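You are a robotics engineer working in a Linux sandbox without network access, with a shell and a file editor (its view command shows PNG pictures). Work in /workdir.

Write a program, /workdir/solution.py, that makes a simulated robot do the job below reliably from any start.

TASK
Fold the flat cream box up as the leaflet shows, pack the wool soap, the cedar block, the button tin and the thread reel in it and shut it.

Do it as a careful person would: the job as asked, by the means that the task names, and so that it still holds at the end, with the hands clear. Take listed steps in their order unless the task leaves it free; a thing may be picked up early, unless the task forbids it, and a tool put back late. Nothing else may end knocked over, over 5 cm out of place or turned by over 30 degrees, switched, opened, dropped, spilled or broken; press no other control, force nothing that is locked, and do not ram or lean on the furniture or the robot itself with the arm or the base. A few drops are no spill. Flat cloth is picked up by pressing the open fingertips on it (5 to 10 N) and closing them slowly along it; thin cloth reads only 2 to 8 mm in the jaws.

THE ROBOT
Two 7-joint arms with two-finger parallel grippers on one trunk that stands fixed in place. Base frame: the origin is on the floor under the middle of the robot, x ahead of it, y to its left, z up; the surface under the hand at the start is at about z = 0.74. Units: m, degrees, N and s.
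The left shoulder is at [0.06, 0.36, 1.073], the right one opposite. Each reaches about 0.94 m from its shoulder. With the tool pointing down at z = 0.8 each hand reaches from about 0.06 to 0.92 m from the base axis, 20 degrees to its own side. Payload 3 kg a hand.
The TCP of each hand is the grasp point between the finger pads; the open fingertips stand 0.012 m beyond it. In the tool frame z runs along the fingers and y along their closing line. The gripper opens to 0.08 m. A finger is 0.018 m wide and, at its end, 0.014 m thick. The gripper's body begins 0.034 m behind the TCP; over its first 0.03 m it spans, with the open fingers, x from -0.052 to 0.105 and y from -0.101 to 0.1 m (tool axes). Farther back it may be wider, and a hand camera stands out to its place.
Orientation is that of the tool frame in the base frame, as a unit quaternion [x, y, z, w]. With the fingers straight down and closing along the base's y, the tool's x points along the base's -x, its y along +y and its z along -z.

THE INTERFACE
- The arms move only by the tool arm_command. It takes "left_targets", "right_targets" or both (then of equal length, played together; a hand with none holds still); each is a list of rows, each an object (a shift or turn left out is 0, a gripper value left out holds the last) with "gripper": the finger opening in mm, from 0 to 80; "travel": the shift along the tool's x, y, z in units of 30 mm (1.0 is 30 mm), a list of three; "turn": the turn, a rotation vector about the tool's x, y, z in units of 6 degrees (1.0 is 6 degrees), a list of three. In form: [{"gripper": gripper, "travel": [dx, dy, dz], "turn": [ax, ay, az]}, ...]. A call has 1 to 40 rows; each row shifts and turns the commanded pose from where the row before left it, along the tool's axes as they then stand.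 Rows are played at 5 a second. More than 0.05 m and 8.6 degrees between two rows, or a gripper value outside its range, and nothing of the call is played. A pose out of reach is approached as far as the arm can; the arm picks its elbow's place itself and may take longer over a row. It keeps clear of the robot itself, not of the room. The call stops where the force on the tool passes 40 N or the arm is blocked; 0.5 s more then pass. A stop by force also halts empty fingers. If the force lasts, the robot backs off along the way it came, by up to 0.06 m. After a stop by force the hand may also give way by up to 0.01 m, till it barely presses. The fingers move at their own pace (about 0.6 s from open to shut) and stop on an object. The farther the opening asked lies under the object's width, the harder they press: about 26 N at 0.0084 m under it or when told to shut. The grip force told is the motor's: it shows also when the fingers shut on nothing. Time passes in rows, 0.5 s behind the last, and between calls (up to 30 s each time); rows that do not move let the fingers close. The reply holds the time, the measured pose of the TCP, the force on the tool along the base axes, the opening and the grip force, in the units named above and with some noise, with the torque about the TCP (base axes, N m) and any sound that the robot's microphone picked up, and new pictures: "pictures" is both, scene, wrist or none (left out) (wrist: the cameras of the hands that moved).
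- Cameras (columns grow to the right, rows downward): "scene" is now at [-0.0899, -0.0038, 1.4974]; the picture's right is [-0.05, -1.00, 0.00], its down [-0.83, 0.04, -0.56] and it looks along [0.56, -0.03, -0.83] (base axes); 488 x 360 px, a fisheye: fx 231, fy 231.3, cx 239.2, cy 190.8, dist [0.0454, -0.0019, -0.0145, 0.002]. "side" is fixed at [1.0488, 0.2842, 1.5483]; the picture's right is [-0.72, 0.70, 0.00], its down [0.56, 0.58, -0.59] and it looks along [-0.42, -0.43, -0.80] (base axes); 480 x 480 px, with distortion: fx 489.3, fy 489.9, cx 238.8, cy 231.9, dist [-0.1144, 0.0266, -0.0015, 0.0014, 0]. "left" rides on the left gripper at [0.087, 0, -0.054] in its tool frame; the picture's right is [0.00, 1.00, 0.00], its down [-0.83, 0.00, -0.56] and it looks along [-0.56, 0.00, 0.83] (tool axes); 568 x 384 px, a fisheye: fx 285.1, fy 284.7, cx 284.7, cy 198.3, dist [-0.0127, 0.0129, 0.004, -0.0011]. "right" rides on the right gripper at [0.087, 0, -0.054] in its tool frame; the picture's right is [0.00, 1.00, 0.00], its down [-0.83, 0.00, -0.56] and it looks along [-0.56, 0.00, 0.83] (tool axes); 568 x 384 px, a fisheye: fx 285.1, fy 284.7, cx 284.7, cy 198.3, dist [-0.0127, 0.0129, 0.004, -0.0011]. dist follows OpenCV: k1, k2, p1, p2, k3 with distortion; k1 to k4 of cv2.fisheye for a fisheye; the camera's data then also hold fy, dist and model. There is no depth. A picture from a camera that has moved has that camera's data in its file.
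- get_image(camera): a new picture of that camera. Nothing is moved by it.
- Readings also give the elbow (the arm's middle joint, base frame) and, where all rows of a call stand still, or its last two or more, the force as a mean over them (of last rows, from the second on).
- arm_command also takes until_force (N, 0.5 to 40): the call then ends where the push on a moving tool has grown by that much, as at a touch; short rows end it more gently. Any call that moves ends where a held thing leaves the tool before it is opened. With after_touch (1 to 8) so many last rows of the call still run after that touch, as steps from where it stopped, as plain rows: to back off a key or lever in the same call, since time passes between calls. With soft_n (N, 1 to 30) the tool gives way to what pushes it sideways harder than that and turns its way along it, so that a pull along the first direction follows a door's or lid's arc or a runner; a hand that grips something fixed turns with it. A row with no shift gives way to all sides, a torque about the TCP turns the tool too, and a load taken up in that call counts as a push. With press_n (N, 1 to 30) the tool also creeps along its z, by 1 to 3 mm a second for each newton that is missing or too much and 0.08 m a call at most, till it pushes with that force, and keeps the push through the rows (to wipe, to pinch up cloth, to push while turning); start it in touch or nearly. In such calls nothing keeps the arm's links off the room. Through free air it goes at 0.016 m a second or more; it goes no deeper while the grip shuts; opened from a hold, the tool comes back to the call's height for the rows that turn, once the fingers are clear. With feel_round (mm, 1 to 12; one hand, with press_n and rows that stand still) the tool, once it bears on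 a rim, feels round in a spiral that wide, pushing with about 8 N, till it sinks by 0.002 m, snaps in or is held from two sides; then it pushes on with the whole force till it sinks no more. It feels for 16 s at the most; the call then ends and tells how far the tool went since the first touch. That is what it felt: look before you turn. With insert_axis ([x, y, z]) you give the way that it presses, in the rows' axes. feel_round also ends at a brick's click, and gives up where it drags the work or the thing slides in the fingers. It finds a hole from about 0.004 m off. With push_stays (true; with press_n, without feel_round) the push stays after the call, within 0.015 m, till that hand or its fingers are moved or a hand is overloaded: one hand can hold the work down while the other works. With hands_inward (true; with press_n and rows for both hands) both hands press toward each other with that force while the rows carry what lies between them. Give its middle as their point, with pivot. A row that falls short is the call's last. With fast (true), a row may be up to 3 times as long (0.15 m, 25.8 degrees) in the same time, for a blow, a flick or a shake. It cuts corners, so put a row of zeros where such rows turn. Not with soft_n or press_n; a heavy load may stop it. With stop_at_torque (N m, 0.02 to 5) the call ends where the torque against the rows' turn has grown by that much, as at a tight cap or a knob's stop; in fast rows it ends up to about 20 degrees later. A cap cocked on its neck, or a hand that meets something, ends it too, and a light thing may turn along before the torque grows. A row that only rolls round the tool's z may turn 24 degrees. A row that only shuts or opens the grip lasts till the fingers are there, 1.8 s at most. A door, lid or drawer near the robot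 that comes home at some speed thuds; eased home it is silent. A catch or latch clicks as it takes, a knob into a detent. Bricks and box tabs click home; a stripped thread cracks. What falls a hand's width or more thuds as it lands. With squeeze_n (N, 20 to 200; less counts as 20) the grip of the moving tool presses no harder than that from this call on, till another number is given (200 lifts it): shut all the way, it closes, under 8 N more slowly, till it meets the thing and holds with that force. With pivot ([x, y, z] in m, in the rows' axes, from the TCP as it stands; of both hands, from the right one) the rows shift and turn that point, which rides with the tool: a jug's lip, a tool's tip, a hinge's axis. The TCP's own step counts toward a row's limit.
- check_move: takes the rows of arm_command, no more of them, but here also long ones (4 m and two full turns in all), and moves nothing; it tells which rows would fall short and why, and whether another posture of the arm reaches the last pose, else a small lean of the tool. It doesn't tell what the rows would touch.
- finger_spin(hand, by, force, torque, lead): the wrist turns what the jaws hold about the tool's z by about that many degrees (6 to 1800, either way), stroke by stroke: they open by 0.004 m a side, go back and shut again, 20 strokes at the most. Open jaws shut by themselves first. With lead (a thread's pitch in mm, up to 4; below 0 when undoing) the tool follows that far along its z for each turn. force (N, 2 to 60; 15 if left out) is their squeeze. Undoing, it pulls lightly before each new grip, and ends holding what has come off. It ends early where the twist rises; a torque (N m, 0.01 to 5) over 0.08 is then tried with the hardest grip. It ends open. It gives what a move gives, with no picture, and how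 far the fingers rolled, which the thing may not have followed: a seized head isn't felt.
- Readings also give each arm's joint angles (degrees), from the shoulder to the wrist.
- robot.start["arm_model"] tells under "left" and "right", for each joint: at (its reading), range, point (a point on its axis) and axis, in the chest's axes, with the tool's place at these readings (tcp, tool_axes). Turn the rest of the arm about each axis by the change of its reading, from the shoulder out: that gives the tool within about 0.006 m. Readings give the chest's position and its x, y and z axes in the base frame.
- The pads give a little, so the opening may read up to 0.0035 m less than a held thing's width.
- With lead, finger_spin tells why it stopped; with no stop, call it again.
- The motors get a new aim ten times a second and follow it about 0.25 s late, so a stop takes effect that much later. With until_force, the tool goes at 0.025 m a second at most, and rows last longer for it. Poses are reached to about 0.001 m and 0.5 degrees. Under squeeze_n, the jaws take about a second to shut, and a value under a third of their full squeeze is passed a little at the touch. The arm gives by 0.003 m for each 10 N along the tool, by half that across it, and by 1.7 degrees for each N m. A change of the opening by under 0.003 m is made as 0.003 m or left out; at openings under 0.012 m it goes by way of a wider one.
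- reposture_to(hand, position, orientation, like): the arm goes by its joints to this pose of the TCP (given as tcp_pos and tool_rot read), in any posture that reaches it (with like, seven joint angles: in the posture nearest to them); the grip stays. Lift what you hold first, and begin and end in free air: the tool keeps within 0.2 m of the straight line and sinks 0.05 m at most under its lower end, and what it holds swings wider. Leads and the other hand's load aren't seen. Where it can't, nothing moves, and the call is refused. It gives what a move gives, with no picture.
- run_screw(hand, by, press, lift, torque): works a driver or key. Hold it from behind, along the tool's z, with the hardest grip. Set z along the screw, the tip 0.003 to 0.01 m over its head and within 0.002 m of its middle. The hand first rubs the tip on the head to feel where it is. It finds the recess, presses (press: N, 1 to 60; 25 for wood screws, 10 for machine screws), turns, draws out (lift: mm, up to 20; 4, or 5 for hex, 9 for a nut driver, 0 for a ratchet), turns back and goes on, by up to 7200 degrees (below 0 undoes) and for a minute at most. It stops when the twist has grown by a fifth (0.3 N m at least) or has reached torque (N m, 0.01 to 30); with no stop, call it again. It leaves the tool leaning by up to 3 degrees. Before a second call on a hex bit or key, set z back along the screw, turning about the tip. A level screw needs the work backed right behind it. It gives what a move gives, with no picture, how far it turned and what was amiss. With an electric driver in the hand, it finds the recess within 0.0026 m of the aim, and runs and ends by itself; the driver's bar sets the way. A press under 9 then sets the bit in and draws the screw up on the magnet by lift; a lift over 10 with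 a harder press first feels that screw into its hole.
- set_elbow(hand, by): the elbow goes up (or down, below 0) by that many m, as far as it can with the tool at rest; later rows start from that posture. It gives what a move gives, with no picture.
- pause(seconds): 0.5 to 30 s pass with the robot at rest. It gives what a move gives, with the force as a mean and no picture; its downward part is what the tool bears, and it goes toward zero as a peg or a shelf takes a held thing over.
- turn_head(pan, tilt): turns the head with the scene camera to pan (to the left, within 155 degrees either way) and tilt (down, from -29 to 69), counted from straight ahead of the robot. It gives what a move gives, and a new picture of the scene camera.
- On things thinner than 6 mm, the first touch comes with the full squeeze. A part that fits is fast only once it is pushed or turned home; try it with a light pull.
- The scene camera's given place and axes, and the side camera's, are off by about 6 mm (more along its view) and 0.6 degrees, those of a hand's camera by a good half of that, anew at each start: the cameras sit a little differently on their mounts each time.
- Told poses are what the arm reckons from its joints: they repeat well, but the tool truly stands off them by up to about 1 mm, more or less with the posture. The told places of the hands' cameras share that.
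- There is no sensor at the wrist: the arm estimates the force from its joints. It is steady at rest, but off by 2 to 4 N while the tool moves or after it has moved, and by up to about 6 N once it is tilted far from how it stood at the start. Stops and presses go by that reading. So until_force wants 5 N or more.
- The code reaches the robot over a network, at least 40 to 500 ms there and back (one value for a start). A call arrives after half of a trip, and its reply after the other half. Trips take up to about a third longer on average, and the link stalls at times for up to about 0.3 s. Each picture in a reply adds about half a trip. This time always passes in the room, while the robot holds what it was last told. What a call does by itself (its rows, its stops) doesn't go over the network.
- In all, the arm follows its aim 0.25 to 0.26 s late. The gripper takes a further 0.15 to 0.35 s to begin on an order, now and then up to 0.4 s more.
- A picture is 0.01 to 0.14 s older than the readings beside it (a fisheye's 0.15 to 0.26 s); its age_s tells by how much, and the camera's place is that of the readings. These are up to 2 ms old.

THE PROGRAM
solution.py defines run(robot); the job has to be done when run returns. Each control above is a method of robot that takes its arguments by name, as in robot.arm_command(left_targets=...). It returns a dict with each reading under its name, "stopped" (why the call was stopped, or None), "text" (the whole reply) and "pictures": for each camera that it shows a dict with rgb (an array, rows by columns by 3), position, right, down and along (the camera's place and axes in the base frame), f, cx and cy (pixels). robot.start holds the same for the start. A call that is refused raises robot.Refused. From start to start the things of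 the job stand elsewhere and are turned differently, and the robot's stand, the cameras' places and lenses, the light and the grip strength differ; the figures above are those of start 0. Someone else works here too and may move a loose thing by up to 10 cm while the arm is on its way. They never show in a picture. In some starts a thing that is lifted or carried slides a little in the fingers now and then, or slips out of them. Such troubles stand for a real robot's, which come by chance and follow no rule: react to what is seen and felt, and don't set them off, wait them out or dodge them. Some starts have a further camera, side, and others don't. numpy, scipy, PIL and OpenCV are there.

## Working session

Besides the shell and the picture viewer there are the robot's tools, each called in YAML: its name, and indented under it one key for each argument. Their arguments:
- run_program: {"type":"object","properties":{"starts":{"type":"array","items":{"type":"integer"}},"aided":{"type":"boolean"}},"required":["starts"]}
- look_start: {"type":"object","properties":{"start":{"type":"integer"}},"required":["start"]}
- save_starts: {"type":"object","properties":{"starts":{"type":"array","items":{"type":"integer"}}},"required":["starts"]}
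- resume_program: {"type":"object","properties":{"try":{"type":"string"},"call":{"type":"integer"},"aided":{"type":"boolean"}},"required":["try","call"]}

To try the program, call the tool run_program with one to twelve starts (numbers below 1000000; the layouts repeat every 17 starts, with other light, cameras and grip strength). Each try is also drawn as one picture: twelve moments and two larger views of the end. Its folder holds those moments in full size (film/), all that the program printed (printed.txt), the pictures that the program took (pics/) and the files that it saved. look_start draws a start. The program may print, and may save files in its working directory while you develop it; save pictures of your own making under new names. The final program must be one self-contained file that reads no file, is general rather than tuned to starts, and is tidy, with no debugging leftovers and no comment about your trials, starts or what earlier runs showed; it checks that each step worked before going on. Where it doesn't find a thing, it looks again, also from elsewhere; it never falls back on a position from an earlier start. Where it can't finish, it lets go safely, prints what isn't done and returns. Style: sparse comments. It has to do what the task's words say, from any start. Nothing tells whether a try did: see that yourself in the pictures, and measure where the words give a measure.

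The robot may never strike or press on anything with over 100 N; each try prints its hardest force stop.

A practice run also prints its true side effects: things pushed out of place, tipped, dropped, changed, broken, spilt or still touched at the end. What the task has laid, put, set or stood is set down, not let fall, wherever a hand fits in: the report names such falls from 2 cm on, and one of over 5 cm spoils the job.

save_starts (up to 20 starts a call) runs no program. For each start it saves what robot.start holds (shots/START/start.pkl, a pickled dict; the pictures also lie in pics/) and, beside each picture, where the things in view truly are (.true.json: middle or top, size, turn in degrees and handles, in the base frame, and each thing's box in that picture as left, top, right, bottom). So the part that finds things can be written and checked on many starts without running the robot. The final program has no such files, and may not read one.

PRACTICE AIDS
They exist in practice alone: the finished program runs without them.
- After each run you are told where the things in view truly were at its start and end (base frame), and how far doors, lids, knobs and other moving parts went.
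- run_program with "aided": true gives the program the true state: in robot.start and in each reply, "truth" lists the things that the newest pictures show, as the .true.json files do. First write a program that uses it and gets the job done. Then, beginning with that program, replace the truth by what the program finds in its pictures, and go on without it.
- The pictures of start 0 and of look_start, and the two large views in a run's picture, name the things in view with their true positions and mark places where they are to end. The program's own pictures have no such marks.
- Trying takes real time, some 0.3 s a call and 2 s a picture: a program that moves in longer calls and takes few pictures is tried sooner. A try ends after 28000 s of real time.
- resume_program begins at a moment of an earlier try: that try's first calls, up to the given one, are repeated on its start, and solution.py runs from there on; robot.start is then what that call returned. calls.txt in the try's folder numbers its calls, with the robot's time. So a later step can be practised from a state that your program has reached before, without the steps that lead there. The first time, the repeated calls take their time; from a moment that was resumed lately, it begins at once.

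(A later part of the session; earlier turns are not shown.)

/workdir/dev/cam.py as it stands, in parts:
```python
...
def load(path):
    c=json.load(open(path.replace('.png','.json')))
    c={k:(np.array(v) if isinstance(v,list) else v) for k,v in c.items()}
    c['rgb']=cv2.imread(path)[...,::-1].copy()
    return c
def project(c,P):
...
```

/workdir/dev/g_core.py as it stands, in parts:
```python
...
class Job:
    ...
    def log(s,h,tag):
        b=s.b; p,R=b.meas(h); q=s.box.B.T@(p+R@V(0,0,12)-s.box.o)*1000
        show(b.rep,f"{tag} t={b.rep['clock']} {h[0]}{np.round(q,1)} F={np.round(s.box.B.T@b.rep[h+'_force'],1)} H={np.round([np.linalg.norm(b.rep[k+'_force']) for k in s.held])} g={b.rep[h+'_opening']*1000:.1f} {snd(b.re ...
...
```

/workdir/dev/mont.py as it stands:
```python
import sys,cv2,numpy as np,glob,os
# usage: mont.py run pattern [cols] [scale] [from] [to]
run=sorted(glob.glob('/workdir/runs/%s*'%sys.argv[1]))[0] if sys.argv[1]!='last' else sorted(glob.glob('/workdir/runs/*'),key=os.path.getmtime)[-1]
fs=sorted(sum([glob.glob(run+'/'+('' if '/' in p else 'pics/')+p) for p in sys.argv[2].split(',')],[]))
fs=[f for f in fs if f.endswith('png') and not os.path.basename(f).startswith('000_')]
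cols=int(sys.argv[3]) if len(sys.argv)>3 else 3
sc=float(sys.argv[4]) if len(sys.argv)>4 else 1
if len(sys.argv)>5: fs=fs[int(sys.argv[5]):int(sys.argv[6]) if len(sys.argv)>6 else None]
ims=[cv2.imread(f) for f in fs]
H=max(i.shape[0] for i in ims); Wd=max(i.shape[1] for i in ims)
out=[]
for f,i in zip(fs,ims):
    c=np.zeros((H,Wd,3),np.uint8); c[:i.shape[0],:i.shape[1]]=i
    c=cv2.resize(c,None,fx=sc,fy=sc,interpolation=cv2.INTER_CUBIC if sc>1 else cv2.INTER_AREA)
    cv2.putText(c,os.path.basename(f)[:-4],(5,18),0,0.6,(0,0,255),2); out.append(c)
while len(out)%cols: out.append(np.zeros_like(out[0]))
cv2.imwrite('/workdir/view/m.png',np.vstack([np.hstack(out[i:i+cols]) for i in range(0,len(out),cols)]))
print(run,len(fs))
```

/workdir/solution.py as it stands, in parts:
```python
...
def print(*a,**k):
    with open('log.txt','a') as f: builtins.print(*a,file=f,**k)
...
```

```bash
mkdir -p /workdir/new && cd /workdir/new && cat > p0_math.py <<'E'
"""Folds the flat mailer box, packs four things into it and shuts it.

Lengths are in mm and angles in degrees. A pose is (position, rotation matrix).
The box frame lies under the middle of the box's floor, with y toward the lid.
"""
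import re

import cv2
import numpy as np
from scipy.optimize import minimize
from scipy.spatial.transform import Rotation

X, Y, Z = np.eye(3)
HANDS = ('left', 'right')
OUTWARD = {'left': Y, 'right': -Y}


class Failed(Exception):
    """A step did not work; it may be tried again."""


def vec(*parts):
    return np.array(parts, float)


def unit(v):
    return np.asarray(v, float) / np.linalg.norm(v)


def cs(deg):
    return vec(np.cos(np.radians(deg)), np.sin(np.radians(deg)))


def wrap(deg, period=360):
    return (deg + period / 2) % period - period / 2


def rot(axis, deg):
    return cv2.Rodrigues(unit(axis) * np.radians(deg))[0]


def lean(toward, deg):
    return rot(np.cross(Z, toward), deg)


def upright(camera):
    """Tool axes with the fingers down and the hand's camera on the given side."""
    return np.column_stack([unit(camera), np.cross(-Z, unit(camera)), -Z])


def up(pose, height):
    return pose[0] + height * Z, pose[1]


def line(a, b, step, swing=8):
    """Poses from a to b, at most step mm and swing degrees apart; b may bring an opening."""
    turn = Rotation.from_matrix(a[1].T @ b[1]).as_rotvec()
    n = max(1, int(np.ceil(max(np.linalg.norm(b[0] - a[0]) / step, np.degrees(np.linalg.norm(turn)) / swing))))
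    return [(a[0] + (b[0] - a[0]) * k / n, a[1] @ cv2.Rodrigues(turn * k / n)[0]) + (tuple(b[2:]) if k == 1 else ())
            for k in range(1, n + 1)]


E
cat > p1_arms.py <<'E'
# ---------------------------------------------------------------- arms

TIP = 12.0
FINGER = 12.8
JOINT_STIFFNESS = vec(4500, 4500, 3500, 3500, 2000, 2000, 2000)
CAMERA_PLACE = vec(87, 0, -54)


def hand_blocks(opening):
    """The hand as blocks in its tool frame: (block, axis, low or high)."""
    a = opening / 2
    return vec((-9, 9, a, a + 12, -6, 12), (-10.5, 10.5, a + 4, a + 26, -34, -6),
               (-9, 9, -a - 12, -a, -6, 12), (-10.5, 10.5, -a - 26, -a - 4, -34, -6),
               (-21, 21, -100, 100, -55, -34), (-31, 31, -104, 104, -100, -55), (-52, -28, -17, 17, -83, -45),
               (-42, 42, -42, 42, -290, -107), (-30, 30, -95, 95, -160, -107),
               (25, 75, -6, 6, -95, -68), (66, 109, -17, 17, -92, -50)).reshape(-1, 3, 2)


def hand_points(opening):
    grids = [np.meshgrid(*[np.linspace(lo, hi, max(2, int((hi - lo) / 12) + 1)) for lo, hi in block])
             for block in hand_blocks(opening)]
    return np.vstack([np.stack(grid, -1).reshape(-1, 3) for grid in grids])


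def hand_gap(a, b):
    """Distance between two hands, each given as (position, rotation, opening)."""
    gaps = []
    for one, other in ((a, b), (b, a)):
        points = (hand_points(one[2]) @ one[1].T + one[0] - other[0]) @ other[1]
        blocks = hand_blocks(other[2])
        d = np.maximum(blocks[None, :, :, 0] - points[:, None], points[:, None] - blocks[None, :, :, 1])
        gaps.append((np.linalg.norm(np.maximum(d, 0), axis=2) + np.minimum(d.max(2), 0)).min())
    return min(gaps)


class Arms:
    """Plays paths of base-frame poses and keeps track of what was commanded."""

    def __init__(self, robot):
        self.robot = robot
        self.reply = robot.start
        self.model = robot.start['arm_model']
        self.aim = {h: self.pose(h) for h in HANDS}

    def pose(self, h):
        return (1000 * vec(*self.reply[h + '_tcp_pos']), Rotation.from_quat(self.reply[h + '_tool_rot']).as_matrix())

    def opening(self, h):
        return 1000 * self.reply[h + '_opening']

    def force(self, h):
        return vec(*self.reply[h + '_force'])

    def lag(self, h):
        return self.pose(h)[0] - self.aim[h][0]

    def shoulder(self, h):
        return 1000 * (vec(*self.model[h]['point'][0]) + self.reply['chest position'])

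    def rows(self, h, poses):
        (p, R), rows = self.aim[h], []
        for q, Q, *opening in poses:
            rows.append({'travel': (R.T @ (q - p) / 30).tolist(),
                         'turn': (np.degrees(Rotation.from_matrix(R.T @ Q).as_rotvec()) / 6).tolist()})
            if opening:
                rows[-1]['gripper'] = float(np.clip(opening[0], 0, 80))
            p, R = q, Q
        return rows

    def path(self, h, way, step=40, start=None):
        """Rows through the way's poses; wide turns go round by the side that the wrist allows."""
        def bearing(pose):
            camera = pose[1][:, 0]
            return np.degrees(np.arctan2(np.cross(OUTWARD[h], camera)[2], OUTWARD[h] @ camera))

        poses, a = [], start or self.aim[h]
        for b in way:
            if abs(bearing(b) - bearing(a)) > 150:
                middle = (a[0] + b[0]) / 2, upright(rot(Z, (bearing(a) + bearing(b)) / 2) @ OUTWARD[h])
                poses += line(a, middle, step)
                a = middle
            poses += line(a, b, step)
            a = b
        return poses

    def check_gap(self, paths):
        n = len(next(iter(paths.values())))
        opening = {h: self.opening(h) for h in HANDS}
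        for i in range(n):
            now = {h: paths[h][i] if h in paths else self.pose(h) for h in HANDS}
            opening.update({h: now[h][2] for h in HANDS if len(now[h]) > 2})
            if (n - 1 - i) % 2 == 0 and np.linalg.norm(now['left'][0] - now['right'][0]) < 260:
                if hand_gap(*[now[h][:2] + (opening[h],) for h in HANDS]) < -1:
                    raise Failed('the hands would meet')

    def play(self, paths, carrying=False, **options):
        """Plays both hands' rows together; tells whether it ended at a touch."""
        n = max(map(len, paths.values()))
        paths = {h: poses + [poses[-1][:2]] * (n - len(poses)) for h, poses in paths.items()}
        self.check_gap(paths)
        done = 0
        while done < n:
            part = {h: poses[done:done + 40] for h, poses in paths.items()}
            self.reply = self.robot.arm_command(**{h + '_targets': self.rows(h, part[h]) for h in part}, **options)
            stop = self.reply['stopped']
            if not stop and 'out of reach' not in self.reply['text']:
                self.aim.update({h: part[h][-1][:2] for h in part})
                done += 40
                continue
            self.aim.update({h: self.pose(h) for h in part})
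            if stop and 'until_force' in options:
                return True
            row = re.search(r'row (\d+)', stop or '')
            if carrying or not row or 'held thing' not in stop:
                raise Failed(stop or 'a pose is out of reach')
            done += int(row.group(1))
            if done < n:
                rest = {h: line(self.aim[h], poses[done], 10) + poses[done + 1:] for h, poses in paths.items()}
                return self.play(rest, **options)
        return False

    def go(self, h, *way, step=40, grip=None, **options):
        poses = self.path(h, way, step)
        if grip is not None:
            poses[0] = poses[0][:2] + (grip,)
        return self.play({h: poses}, **options)

    def both(self, ways, step=40, **options):
        return self.play({h: self.path(h, way, step) for h, way in ways.items()}, **options)

    def wait(self, seconds):
        self.reply = self.robot.pause(seconds=seconds)

    def reaches(self, h, way):
        rows = self.rows(h, self.path(h, way, 2000)[:40])
        return 'short by' not in self.robot.check_move(**{h + '_targets': rows})['text']

    def jacobian(self, h):
        model, R, t, axes, points = self.model[h], np.eye(3), np.zeros(3), [], []
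        for axis, point, turn in zip(model['axis'], model['point'], vec(*self.reply[h + '_joint angles']) - model['at']):
            axes.append(R @ axis)
            points.append(R @ point + t)
            S = rot(axes[-1], turn)
            R, t = S @ R, S @ (t - points[-1]) + points[-1]
        tcp = R @ model['tcp'] + t
        return np.array([np.r_[np.cross(a, tcp - p), a] for a, p in zip(axes, points)]).T

    def loaded(self, h, pose, force):
        """The pose to command so that the tool stands at pose while force acts on it."""
        (p, R), J = pose[:2], self.jacobian(h)
        give = J @ (J[:3].T @ force / JOINT_STIFFNESS)
        flex = R @ (vec(0.15, 0.15, 0.3) * (R.T @ force))
        return (p - 1000 * give[:3] - flex, cv2.Rodrigues(-give[3:])[0] @ R) + tuple(pose[2:])


E
cat > t1.py <<'E'
import pickle
def snap(arms,cam,tag):
    r=arms.robot.get_image(camera=cam)
    pickle.dump(dict(cam=cam,pic=r['pictures'][cam],hands={h:arms.pose(h)+(arms.opening(h),) for h in HANDS},truth=r.get('truth')),open(f'v_{tag}_{cam}.pkl','wb'))
    return r
def run(robot):
    a=Arms(robot)
    a.both({h:[up(a.aim[h],max(0,1090-a.aim[h][0][2])),(vec(590,0,1090)+230*OUTWARD[h],upright(OUTWARD[h]))]*1+[(vec(590,0,1090)+230*OUTWARD[h],upright(OUTWARD[h]))]*2 for h in HANDS})
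    a.reply=robot.turn_head(pan=-3,tilt=52)
    T={}
    for c in ('scene','left','right'): T.update({t['name']:t for t in snap(a,c,'0')['truth']})
    t=T['flat cream box']; M=1000*vec(*t['centre'])+rot(Z,t['yaw'])@vec(0,55,0)
    for i,(turn,tilt,dist) in enumerate([(0,0,300),(90,-20,250),(0,-28,270),(-90,0,260),(0,14,240)]):
        W={}
        for h in HANDS:
            cam=rot(Z,turn*OUTWARD[h][1])@OUTWARD[h]; R=lean(cam,tilt)@upright(cam)
            along=R@vec(-0.5631,0,0.8264)
            p=M+(125 if turn else 70)*OUTWARD[h]-dist*along-R@CAMERA_PLACE
            p[1]=M[1]+OUTWARD[h][1]*max((p-M)@OUTWARD[h],135+2*max(0,-tilt)*(turn==0))
            W[h]=[(p,R)]*3
        try: a.both(W)
        except Failed as e: print(i,e,a.reply['text'][:300])
        for h in HANDS: snap(a,h,str(i+1))
E
cat > mk <<'E'
#!/bin/bash
cd /workdir/new; cat "$@" > ../solution.py; python3 -m py_compile ../solution.py
E
chmod +x mk; ./mk p0_math.py p1_arms.py t1.py
```

```text
(no output)
```

run_program:
  starts: [0,9]
  aided: true

```text
start 0: the program ran to its end; ended at 24 s after 20 calls; force stops 0; side effects: none; picture: runs/083_start0/film.png
truly, at the start (base frame, m): flat cream box middle [0.593, -0.021, 0.741], turned -175.0 degrees; wool soap middle [0.826, 0.025, 0.749], turned -48.0 degrees; flat cream box inside top [0.593, -0.022, 0.743], turned -175.0 degrees; cedar block middle [0.783, -0.215, 0.749], turned -140.0 degrees; button tin middle [0.395, -0.03, 0.749], turned 49.0 degrees; thread reel middle [0.446, -0.148, 0.75], turned 32.0 degrees; flat cream box right lid wing middle [0.518, -0.198, 0.741], turned to 0.0 degrees (shut 90.0, open 0.0); flat cream box lid flap middle [0.615, -0.264, 0.741], turned to 0.0 degrees (shut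 90.0, open 0.0); box leaflet middle [0.661, -0.431, 0.873], turned -180.0 degrees; flat cream box lid middle [0.608, -0.187, 0.741], turned to -0.0 degrees (shut 90.0, open 0.0); flat cream box right back ear middle [0.501, -0.115, 0.741], turned to 0.0 degrees (shut 90.0, open 0.0); flat cream box back wall middle [0.601, -0.107, 0.741], turned to -0.0 degrees (shut 90.0, open 0.0); flat cream box inner wall middle [0.581, 0.11, 0.741], turned to 0.0 degrees (shut 90.0, open 0.0); flat cream box left lid wing middle [0.7, -0.182, 0.741], turned to 0.0 degrees (shut 90.0, open 0.0); flat cream box right side middle [0.492, -0.03, 0.741], turned to 0.0 degrees (shut 90.0, open 0.0); flat cream box wall top middle [0.583, 0.088, 0.741], turned to -0.0 degrees (shut 90.0, open 0.0)
truly, at the end (base frame, m): flat cream box middle [0.593, -0.021, 0.741], turned -175.0 degrees; wool soap middle [0.826, 0.025, 0.749], turned -48.0 degrees; flat cream box inside top [0.593, -0.022, 0.743], turned -175.0 degrees; cedar block middle [0.783, -0.215, 0.749], turned -140.0 degrees; button tin middle [0.395, -0.03, 0.749], turned 49.0 degrees; thread reel middle [0.446, -0.148, 0.75], turned 32.0 degrees; flat cream box front wall middle [0.585, 0.065, 0.741], turned to -0.0 degrees (shut 90.0, open 0.0); flat cream box wall top middle [0.583, 0.088, 0.741], turned to -0.0 degrees (shut 90.0, open 0.0); flat cream box inner wall middle [0.581, 0.11, 0.741], turned to 0.0 degrees (shut 90.0, open 0.0); flat cream box lid middle [0.608, -0.187, 0.741], turned to -0.0 degrees (shut 90.0, open 0.0); flat cream box lid flap middle [0.615, -0.264, 0.741], turned to 0.0 degrees (shut 90.0, open 0.0); flat cream box right lid wing middle [0.518, -0.198, 0.741], turned to 0.0 degrees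 (shut 90.0, open 0.0); flat cream box left front ear middle [0.686, 0.075, 0.741], turned to -0.0 degrees (shut 90.0, open 0.0); flat cream box left lid wing middle [0.7, -0.182, 0.741], turned to 0.0 degrees (shut 90.0, open 0.0); flat cream box right front ear middle [0.485, 0.057, 0.741], turned to -0.0 degrees (shut 90.0, open 0.0); flat cream box back wall middle [0.601, -0.107, 0.741], turned to -0.0 degrees (shut 90.0, open 0.0)
truly, parts that move: flat cream box right lid wing turns from 90 (shut) to 0 (open) degrees: 0 at the start, 0 to 0 on the way, 0 at the end; flat cream box lid flap turns from 90 (shut) to 0 (open) degrees: 0 at the start, 0 to 0 on the way, 0 at the end; flat cream box lid turns from 90 (shut) to 0 (open) degrees: -0 at the start, -0 to -0 on the way, -0 at the end; flat cream box right back ear turns from 90 (shut) to 0 (open) degrees: 0 at the start, 0 to 0 on the way, 0 at the end; flat cream box back wall turns from 90 (shut) to 0 (open) degrees: -0 at the start, -0 to -0 on the way, -0 at the end; flat cream box inner wall turns from 90 (shut) to 0 (open) degrees: 0 at the start, 0 to 0 on the way, 0 at the end; flat cream box left lid wing turns from 90 (shut) to 0 (open) degrees: 0 at the start, 0 to 0 on the way, 0 at the end; flat cream box right side turns from 90 (shut) to 0 (open) degrees: 0 at the start, 0 to 0 on the way, 0 at the end

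start 9: the program ran to its end; ended at 27 s after 20 calls; force stops 0; side effects: none; picture: runs/083_start9/film.png
truly, at the start (base frame, m): flat cream box middle [0.631, -0.127, 0.741], turned 159.0 degrees; wool soap middle [0.77, -0.28, 0.749], turned 99.0 degrees; flat cream box inside top [0.631, -0.128, 0.743], turned 159.0 degrees; cedar block middle [0.855, -0.137, 0.749], turned 16.0 degrees; button tin middle [0.407, -0.063, 0.749], turned 78.0 degrees; thread reel middle [0.393, -0.203, 0.75], turned 90.0 degrees; box leaflet middle [0.619, -0.488, 0.873], turned -172.0 degrees; flat cream box lid flap middle [0.545, -0.355, 0.741], turned to 0.0 degrees (shut 90.0, open 0.0); flat cream box lid middle [0.572, -0.283, 0.741], turned to -0.0 degrees (shut 90.0, open 0.0); flat cream box right lid wing middle [0.486, -0.253, 0.741], turned to 0.0 degrees (shut 90.0, open 0.0); flat cream box right front ear middle [0.568, -0.009, 0.741], turned to -0.0 degrees (shut 90.0, open 0.0); flat cream box left lid wing middle [0.657, -0.318, 0.741], turned to 0.0 degrees (shut 90.0, open 0.0); flat cream box inner wall middle [0.678, -0.003, 0.741], turned to 0.0 degrees (shut 90.0, open 0.0); flat cream box back wall middle [0.601, -0.207, 0.741], turned to -0.0 degrees (shut 90.0, open 0.0); flat cream box wall top middle [0.67, -0.024, 0.741], turned to -0.0 degrees (shut 90.0, open 0.0); flat cream box right back ear middle [0.507, -0.171, 0.741], turned to 0.0 degrees (shut 90.0, open 0.0)
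truly, at the end (base frame, m): flat cream box middle [0.631, -0.127, 0.741], turned 159.0 degrees; wool soap middle [0.77, -0.28, 0.749], turned 99.0 degrees; flat cream box inside top [0.631, -0.128, 0.743], turned 159.0 degrees; cedar block middle [0.855, -0.137, 0.749], turned 16.0 degrees; button tin middle [0.407, -0.063, 0.749], turned 78.0 degrees; thread reel middle [0.393, -0.203, 0.75], turned 90.0 degrees; flat cream box right front ear middle [0.568, -0.009, 0.741], turned to -0.0 degrees (shut 90.0, open 0.0); flat cream box left lid wing middle [0.657, -0.318, 0.741], turned to 0.0 degrees (shut 90.0, open 0.0); flat cream box front wall middle [0.662, -0.046, 0.741], turned to -0.0 degrees (shut 90.0, open 0.0); flat cream box wall top middle [0.67, -0.024, 0.741], turned to -0.0 degrees (shut 90.0, open 0.0); flat cream box lid middle [0.572, -0.283, 0.741], turned to -0.0 degrees (shut 90.0, open 0.0); flat cream box inner wall middle [0.678, -0.003, 0.741], turned to 0.0 degrees (shut 90.0, open 0.0); flat cream box lid flap middle [0.545, -0.355, 0.741], turned to 0.0 degrees (shut 90.0, open 0.0); box leaflet middle [0.619, -0.488, 0.873], turned -172.0 degrees; flat cream box right side middle [0.537, -0.091, 0.741], turned to 0.0 degrees (shut 90.0, open 0.0); flat cream box left back ear middle [0.695, -0.242, 0.741], turned to 0.0 degrees (shut 90.0, open 0.0)
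truly, parts that move: flat cream box lid flap turns from 90 (shut) to 0 (open) degrees: 0 at the start, 0 to 0 on the way, 0 at the end; flat cream box lid turns from 90 (shut) to 0 (open) degrees: -0 at the start, -0 to -0 on the way, -0 at the end; flat cream box right lid wing turns from 90 (shut) to 0 (open) degrees: 0 at the start, 0 to 0 on the way, 0 at the end; flat cream box right front ear turns from 90 (shut) to 0 (open) degrees: -0 at the start, -0 to -0 on the way, -0 at the end; flat cream box left lid wing turns from 90 (shut) to 0 (open) degrees: 0 at the start, 0 to 0 on the way, 0 at the end; flat cream box inner wall turns from 90 (shut) to 0 (open) degrees: 0 at the start, 0 to 0 on the way, 0 at the end; flat cream box back wall turns from 90 (shut) to 0 (open) degrees: -0 at the start, -0 to -0 on the way, -0 at the end; flat cream box wall top turns from 90 (shut) to 0 (open) degrees: -0 at the start, -0 to -0 on the way, -0 at the end
```

```bash
cd /workdir; cat runs/083_start9/printed.txt | head; python3 dev/mont.py 083_start9 '*.png' 4 0.8
```

```text
/workdir/runs/083_start9 14
```

View /workdir/view/m.png

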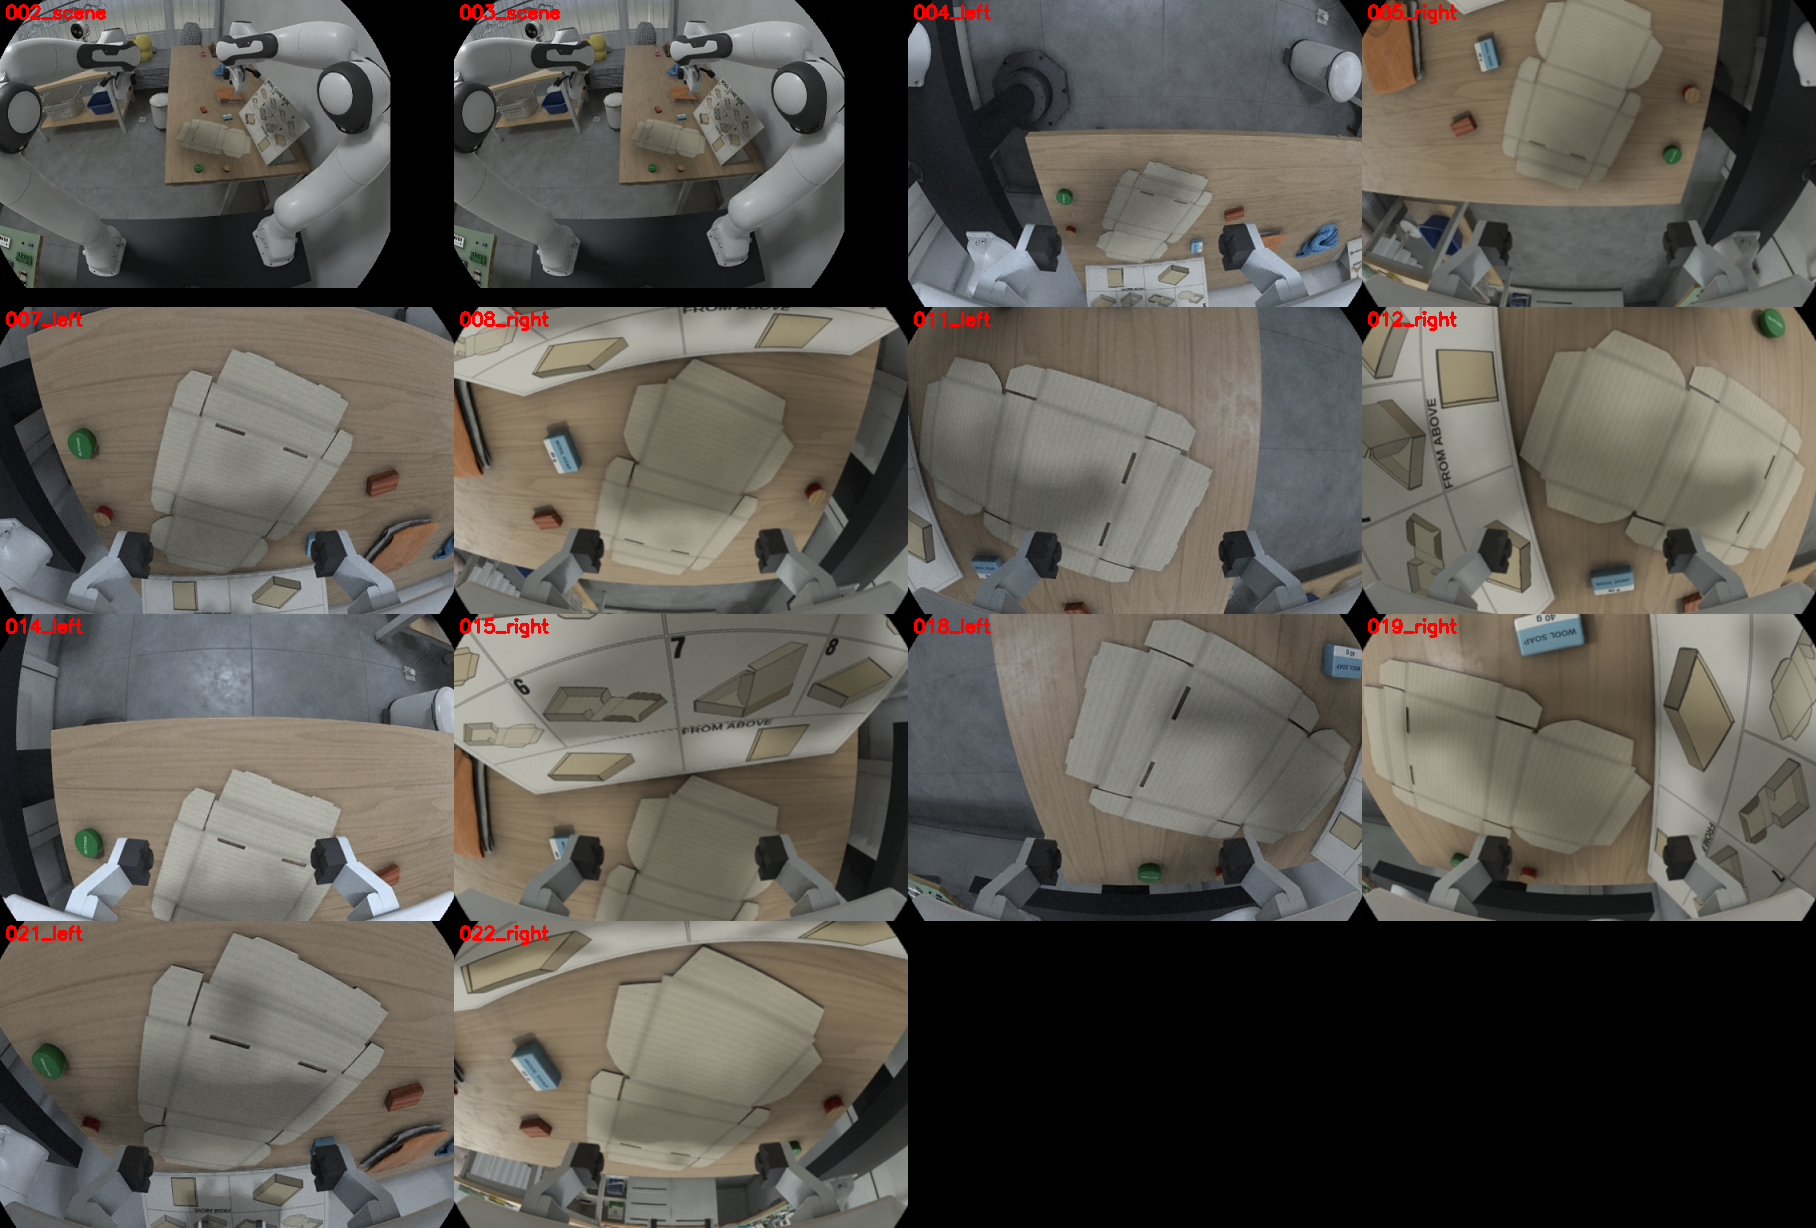

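```bash
cd /workdir; cat > new/chk_col.py <<'E'
import pickle,json,glob,sys,numpy as np,cv2
sys.path.insert(0,'/workdir/dev'); from cam import project
np.set_printoptions(precision=2,suppress=True,linewidth=220)
def Rz(a): a=np.radians(a); return np.array([[np.cos(a),-np.sin(a),0],[np.sin(a),np.cos(a),0],[0,0,1]])
for s in range(17):
    d=pickle.load(open(f'shots/{s}/start.pkl','rb')); T={}
    for f in glob.glob(f'shots/{s}/pics/*.true.json'):
        for t in json.load(open(f))['things']: T[t['name']]=t
    for cam in ('scene','left','right'):
        if s%2 and cam!='left' or s%2==0 and cam=='left': continue
        c=d['pictures'][cam]; L=np.log(cv2.GaussianBlur(c['rgb'].astype(np.float32),(0,0),1)+4)
        def col(P):
            uv=project(c,P).round().astype(int); ok=(uv>=0).all(1)&(uv[:,0]<L.shape[1])&(uv[:,1]<L.shape[0])
            if not ok.any(): return np.full(3,np.nan)
            v=L[uv[ok,1],uv[ok,0]]; return np.median(np.c_[v[:,1],v[:,0]-v[:,1],v[:,2]-v[:,1]],0)
        g=np.mgrid[-1:1:9j,-1:1:9j,0:1].reshape(3,-1).T
        b=T['flat cream box']; B=Rz(b['yaw']); o=np.array(b['centre'])
        tab=col(np.vstack([o+(g*(.012,.1,0)+(k*.145,.05,0))@B.T for k in (1,-1)]))
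        out=[col(o+(g*(.06,.15,0)+(0,.05,0))@B.T)-tab]
        for n in ('wool soap','cedar block','button tin','thread reel'):
            out.append(col(np.array(T[n]['centre'])+g*0.006+(0,0,0.008))-tab)
        print(f'{s:2d} {cam[:2]}',tab,*out)
E
python3 new/chk_col.py
```

```text
 0 sc [ 4.77  0.11 -0.19] [ 0.05 -0.08  0.06] [ 0.04 -0.17  0.19] [-0.46  0.32 -0.08] [-0.16 -0.64 -0.3 ] [-0.49  0.15 -0.1 ]
 0 ri [ 5.07  0.08 -0.09] [-0.04 -0.05 -0.01] [ 0.29 -0.12  0.1 ] [-0.3   0.29 -0.09] [ 0.03 -0.35 -0.07] [-0.14  0.06 -0.14]
 1 le [ 4.8   0.23 -0.3 ] [ 0.13 -0.12  0.1 ] [ 0.19 -0.4   0.34] [-0.34  0.33 -0.07] [nan nan nan] [ 0.03  0.06 -0.13]
 2 sc [ 4.67  0.07 -0.16] [ 0.01 -0.08  0.06] [ 0.17 -0.23  0.23] [-0.22  0.17  0.01] [-0.25 -0.63 -0.28] [ 0.07  0.04 -0.09]
 2 ri [ 4.87  0.11 -0.17] [-0.05 -0.08  0.04] [ 0.15 -0.35  0.28] [-0.37  0.3  -0.06] [nan nan nan] [nan nan nan]
 3 le [ 4.79  0.17 -0.27] [ 0.19 -0.1   0.1 ] [ 0.31 -0.37  0.34] [-0.31  0.35 -0.08] [-0.03 -0.63 -0.24] [-0.16  0.05 -0.11]
 4 sc [ 4.67  0.05 -0.14] [ 0.08 -0.08  0.07] [-0.03 -0.31  0.28] [-0.53  0.28 -0.07] [-0.14 -0.46 -0.2 ] [-0.59  0.07 -0.12]
 4 ri [ 4.74  0.04 -0.14] [ 0.11 -0.09  0.07] [ 0.06 -0.4   0.31] [-0.32  0.32 -0.06] [-0.12 -0.5  -0.12] [-0.42  0.07 -0.13]
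 5 le [ 4.82  0.15 -0.24] [ 0.04 -0.12  0.08] [ 0.13 -0.42  0.34] [-0.39  0.36 -0.1 ] [nan nan nan] [nan nan nan]
 6 sc [ 4.58  0.1  -0.18] [ 0.29 -0.1   0.09] [ 0.21 -0.28  0.26] [-0.59  0.29 -0.07] [-0.24 -0.65 -0.28] [-0.13  0.06 -0.09]
 6 ri [ 4.75  0.08 -0.16] [ 0.25 -0.1   0.09] [ 0.01 -0.19  0.21] [-0.24  0.27 -0.02] [ 0.35 -0.26  0.14] [-0.04  0.04 -0.08]
 7 le [ 4.78  0.13 -0.2 ] [ 0.33 -0.09  0.1 ] [-1.14 -0.13  0.19] [-0.2   0.29 -0.03] [-0.05 -0.7  -0.29] [-0.37  0.06 -0.13]
 8 sc [ 4.56  0.16 -0.25] [ 0.23 -0.09  0.08] [ 0.45 -0.25  0.26] [-0.24  0.32 -0.08] [-0.   -0.76 -0.36] [-0.05  0.06 -0.1 ]
 8 ri [ 4.54  0.14 -0.23] [ 0.26 -0.09  0.06] [ 0.49 -0.34  0.28] [-0.09  0.31 -0.06] [nan nan nan] [nan nan nan]
 9 le [ 4.7   0.1  -0.15] [ 0.12 -0.1   0.08] [ 0.19 -0.39  0.33] [-0.32  0.34 -0.08] [nan nan nan] [-0.08  0.06 -0.12]
10 sc [ 4.62  0.17 -0.22] [ 0.31 -0.1   0.09] [ 0.39 -0.2   0.21] [-0.15  0.22 -0.03] [-0.1  -0.64 -0.32] [-0.28  0.04 -0.09]
10 ri [ 4.82  0.13 -0.18] [ 0.27 -0.09  0.09] [ 0.17 -0.35  0.3 ] [-0.27  0.31 -0.05] [-0.1  -0.67 -0.25] [-0.32  0.06 -0.11]
11 le [ 4.76  0.15 -0.22] [ 0.13 -0.1   0.08] [ 0.24 -0.39  0.33] [-0.25  0.33 -0.08] [nan nan nan] [nan nan nan]
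12 sc [ 4.57  0.12 -0.2 ] [ 0.28 -0.1   0.09] [ 0.21 -0.24  0.23] [-0.19  0.11 -0.02] [-0.56 -0.5  -0.23] [-0.41  0.04 -0.07]
12 ri [ 4.93  0.08 -0.19] [ 0.21 -0.07  0.08] [-1.19 -0.1   0.14] [-1.15 -0.07  0.13] [-0.35 -0.41 -0.08] [-0.41  0.08 -0.15]
13 le [ 4.69  0.12 -0.24] [ 0.38 -0.09  0.1 ] [ 0.26 -0.38  0.32] [-0.27  0.35 -0.07] [-0.09 -0.76 -0.31] [ 0.26  0.05 -0.13]
14 sc [ 4.62  0.05 -0.13] [ 0.11 -0.09  0.08] [ 0.31 -0.32  0.28] [-0.31  0.35 -0.07] [ 0.07 -0.68 -0.28] [-0.1   0.06 -0.1 ]
14 ri [ 5.07  0.05 -0.09] [ 0.03 -0.05  0.02] [-0.53 -0.15  0.15] [-0.18  0.27 -0.06] [ 0.04 -0.47 -0.17] [-0.21  0.07 -0.17]
15 le [ 4.64  0.14 -0.21] [ 0.4  -0.1   0.11] [ 0.3  -0.37  0.32] [-0.2   0.34 -0.06] [-0.36 -0.75 -0.32] [-0.23  0.06 -0.11]
16 sc [ 4.3   0.13 -0.16] [ 0.53 -0.1   0.09] [ 0.62 -0.15  0.18] [ 0.01  0.24 -0.06] [ 0.31 -0.64 -0.26] [ 0.01  0.05 -0.09]
16 ri [ 4.55  0.09 -0.15] [ 0.13 -0.1   0.07] [ 0.35 -0.32  0.28] [-0.32  0.3  -0.05] [nan nan nan] [nan nan nan]
```

```bash
cd /workdir; python3 - <<'E'
import cv2,numpy as np,glob
a=cv2.imread('runs/081_start0/pics/200_left.png'); fs=sorted(glob.glob('runs/063_start0/pics/*right.png')+glob.glob('runs/062_start0/pics/*right.png')); print(fs)
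b=cv2.imread(fs[5])
cv2.imwrite('view/m.png',np.vstack([cv2.resize(i[:300],None,fx=2.4,fy=2.4,interpolation=cv2.INTER_CUBIC) for i in (a,b)]))
E
```

```text
['runs/062_start0/pics/000_right.png', 'runs/062_start0/pics/013_right.png', 'runs/062_start0/pics/025_right.png', 'runs/062_start0/pics/053_right.png', 'runs/062_start0/pics/057_right.png']Traceback (most recent call last):
  File "<stdin>", line 3, in <module>
IndexError: list index out of range
```

View /workdir/view/m.png

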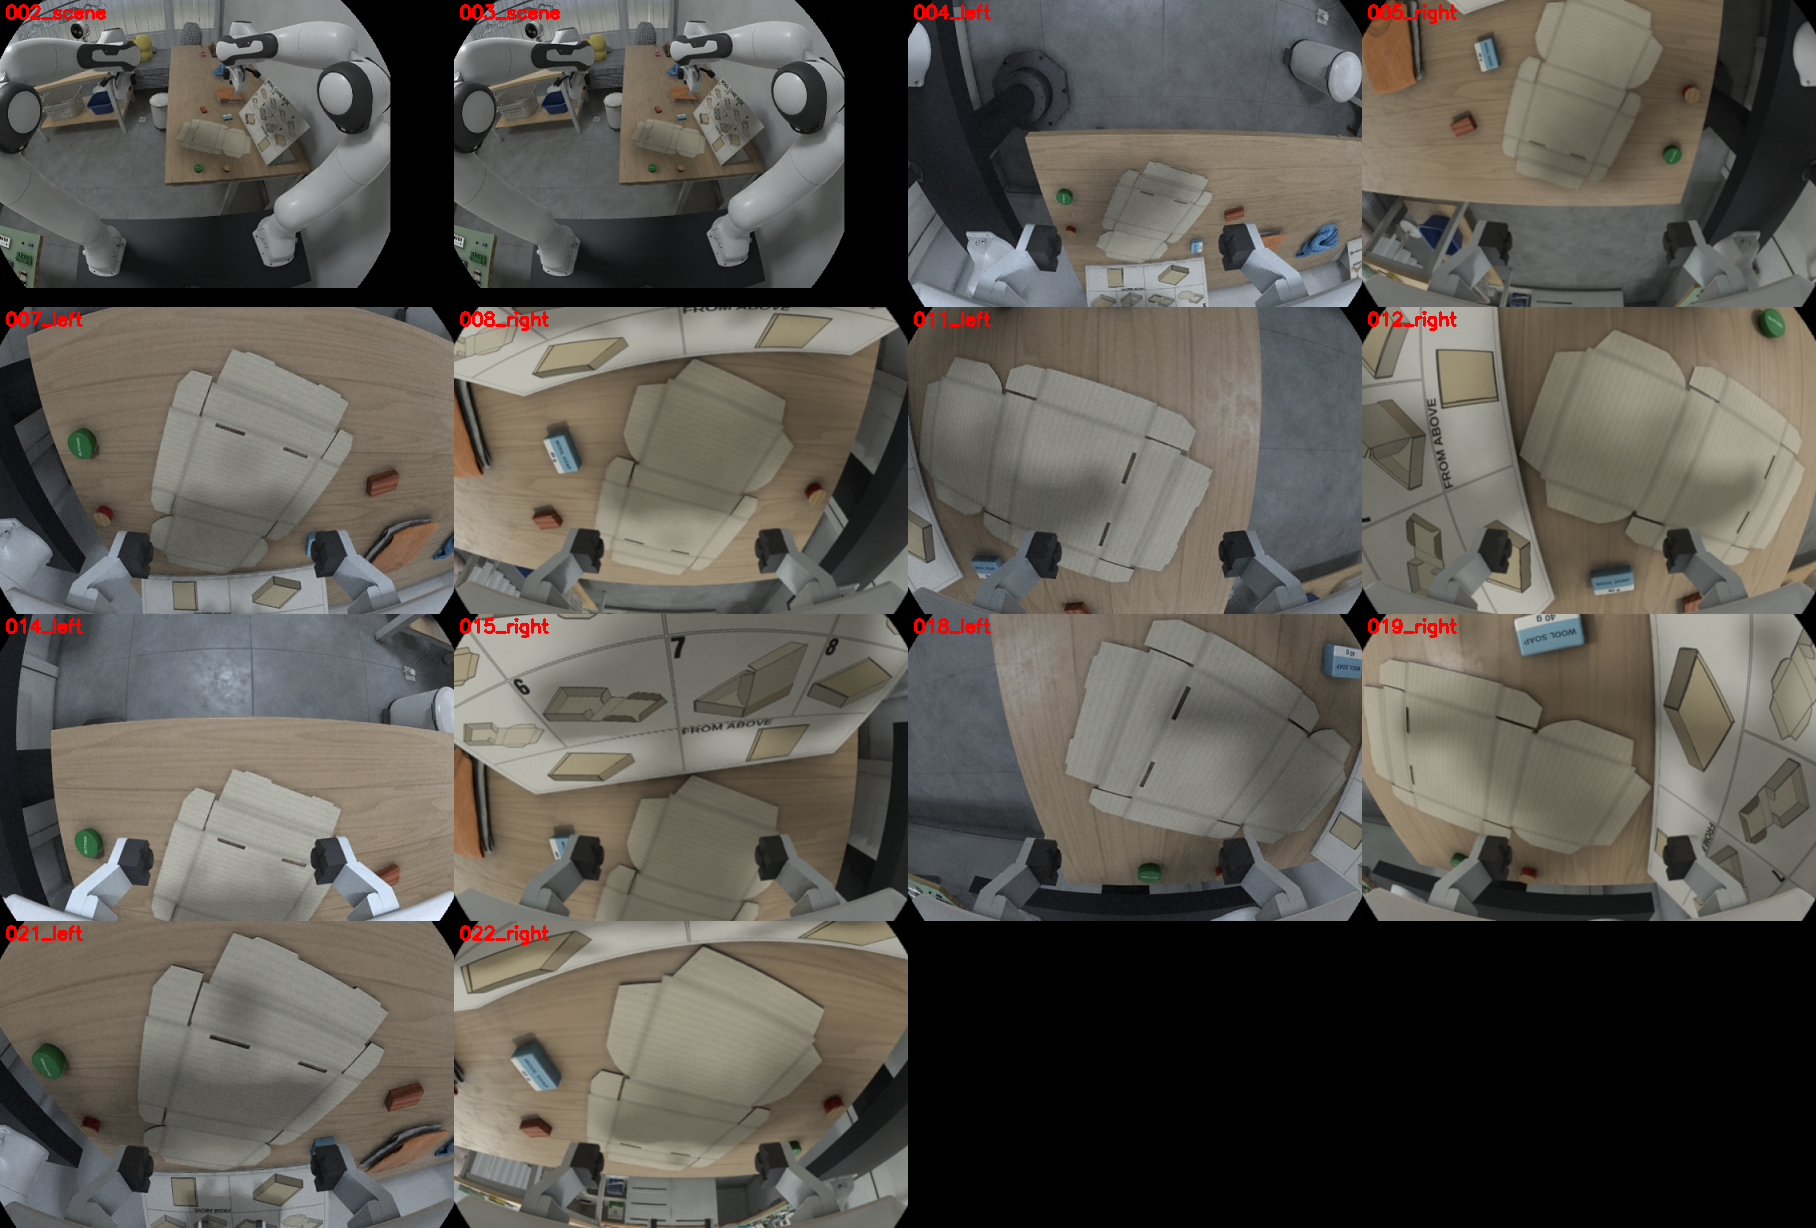

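```bash
cd /workdir; python3 - <<'E'
import cv2,numpy as np,glob
a=cv2.imread('runs/081_start0/pics/200_left.png'); b=cv2.imread('runs/062_start0/pics/057_right.png')
cv2.imwrite('view/m.png',np.vstack([cv2.resize(i[:300],None,fx=2,fy=2,interpolation=cv2.INTER_CUBIC) for i in (a,b)]))
E
```

```text
(no output)
```

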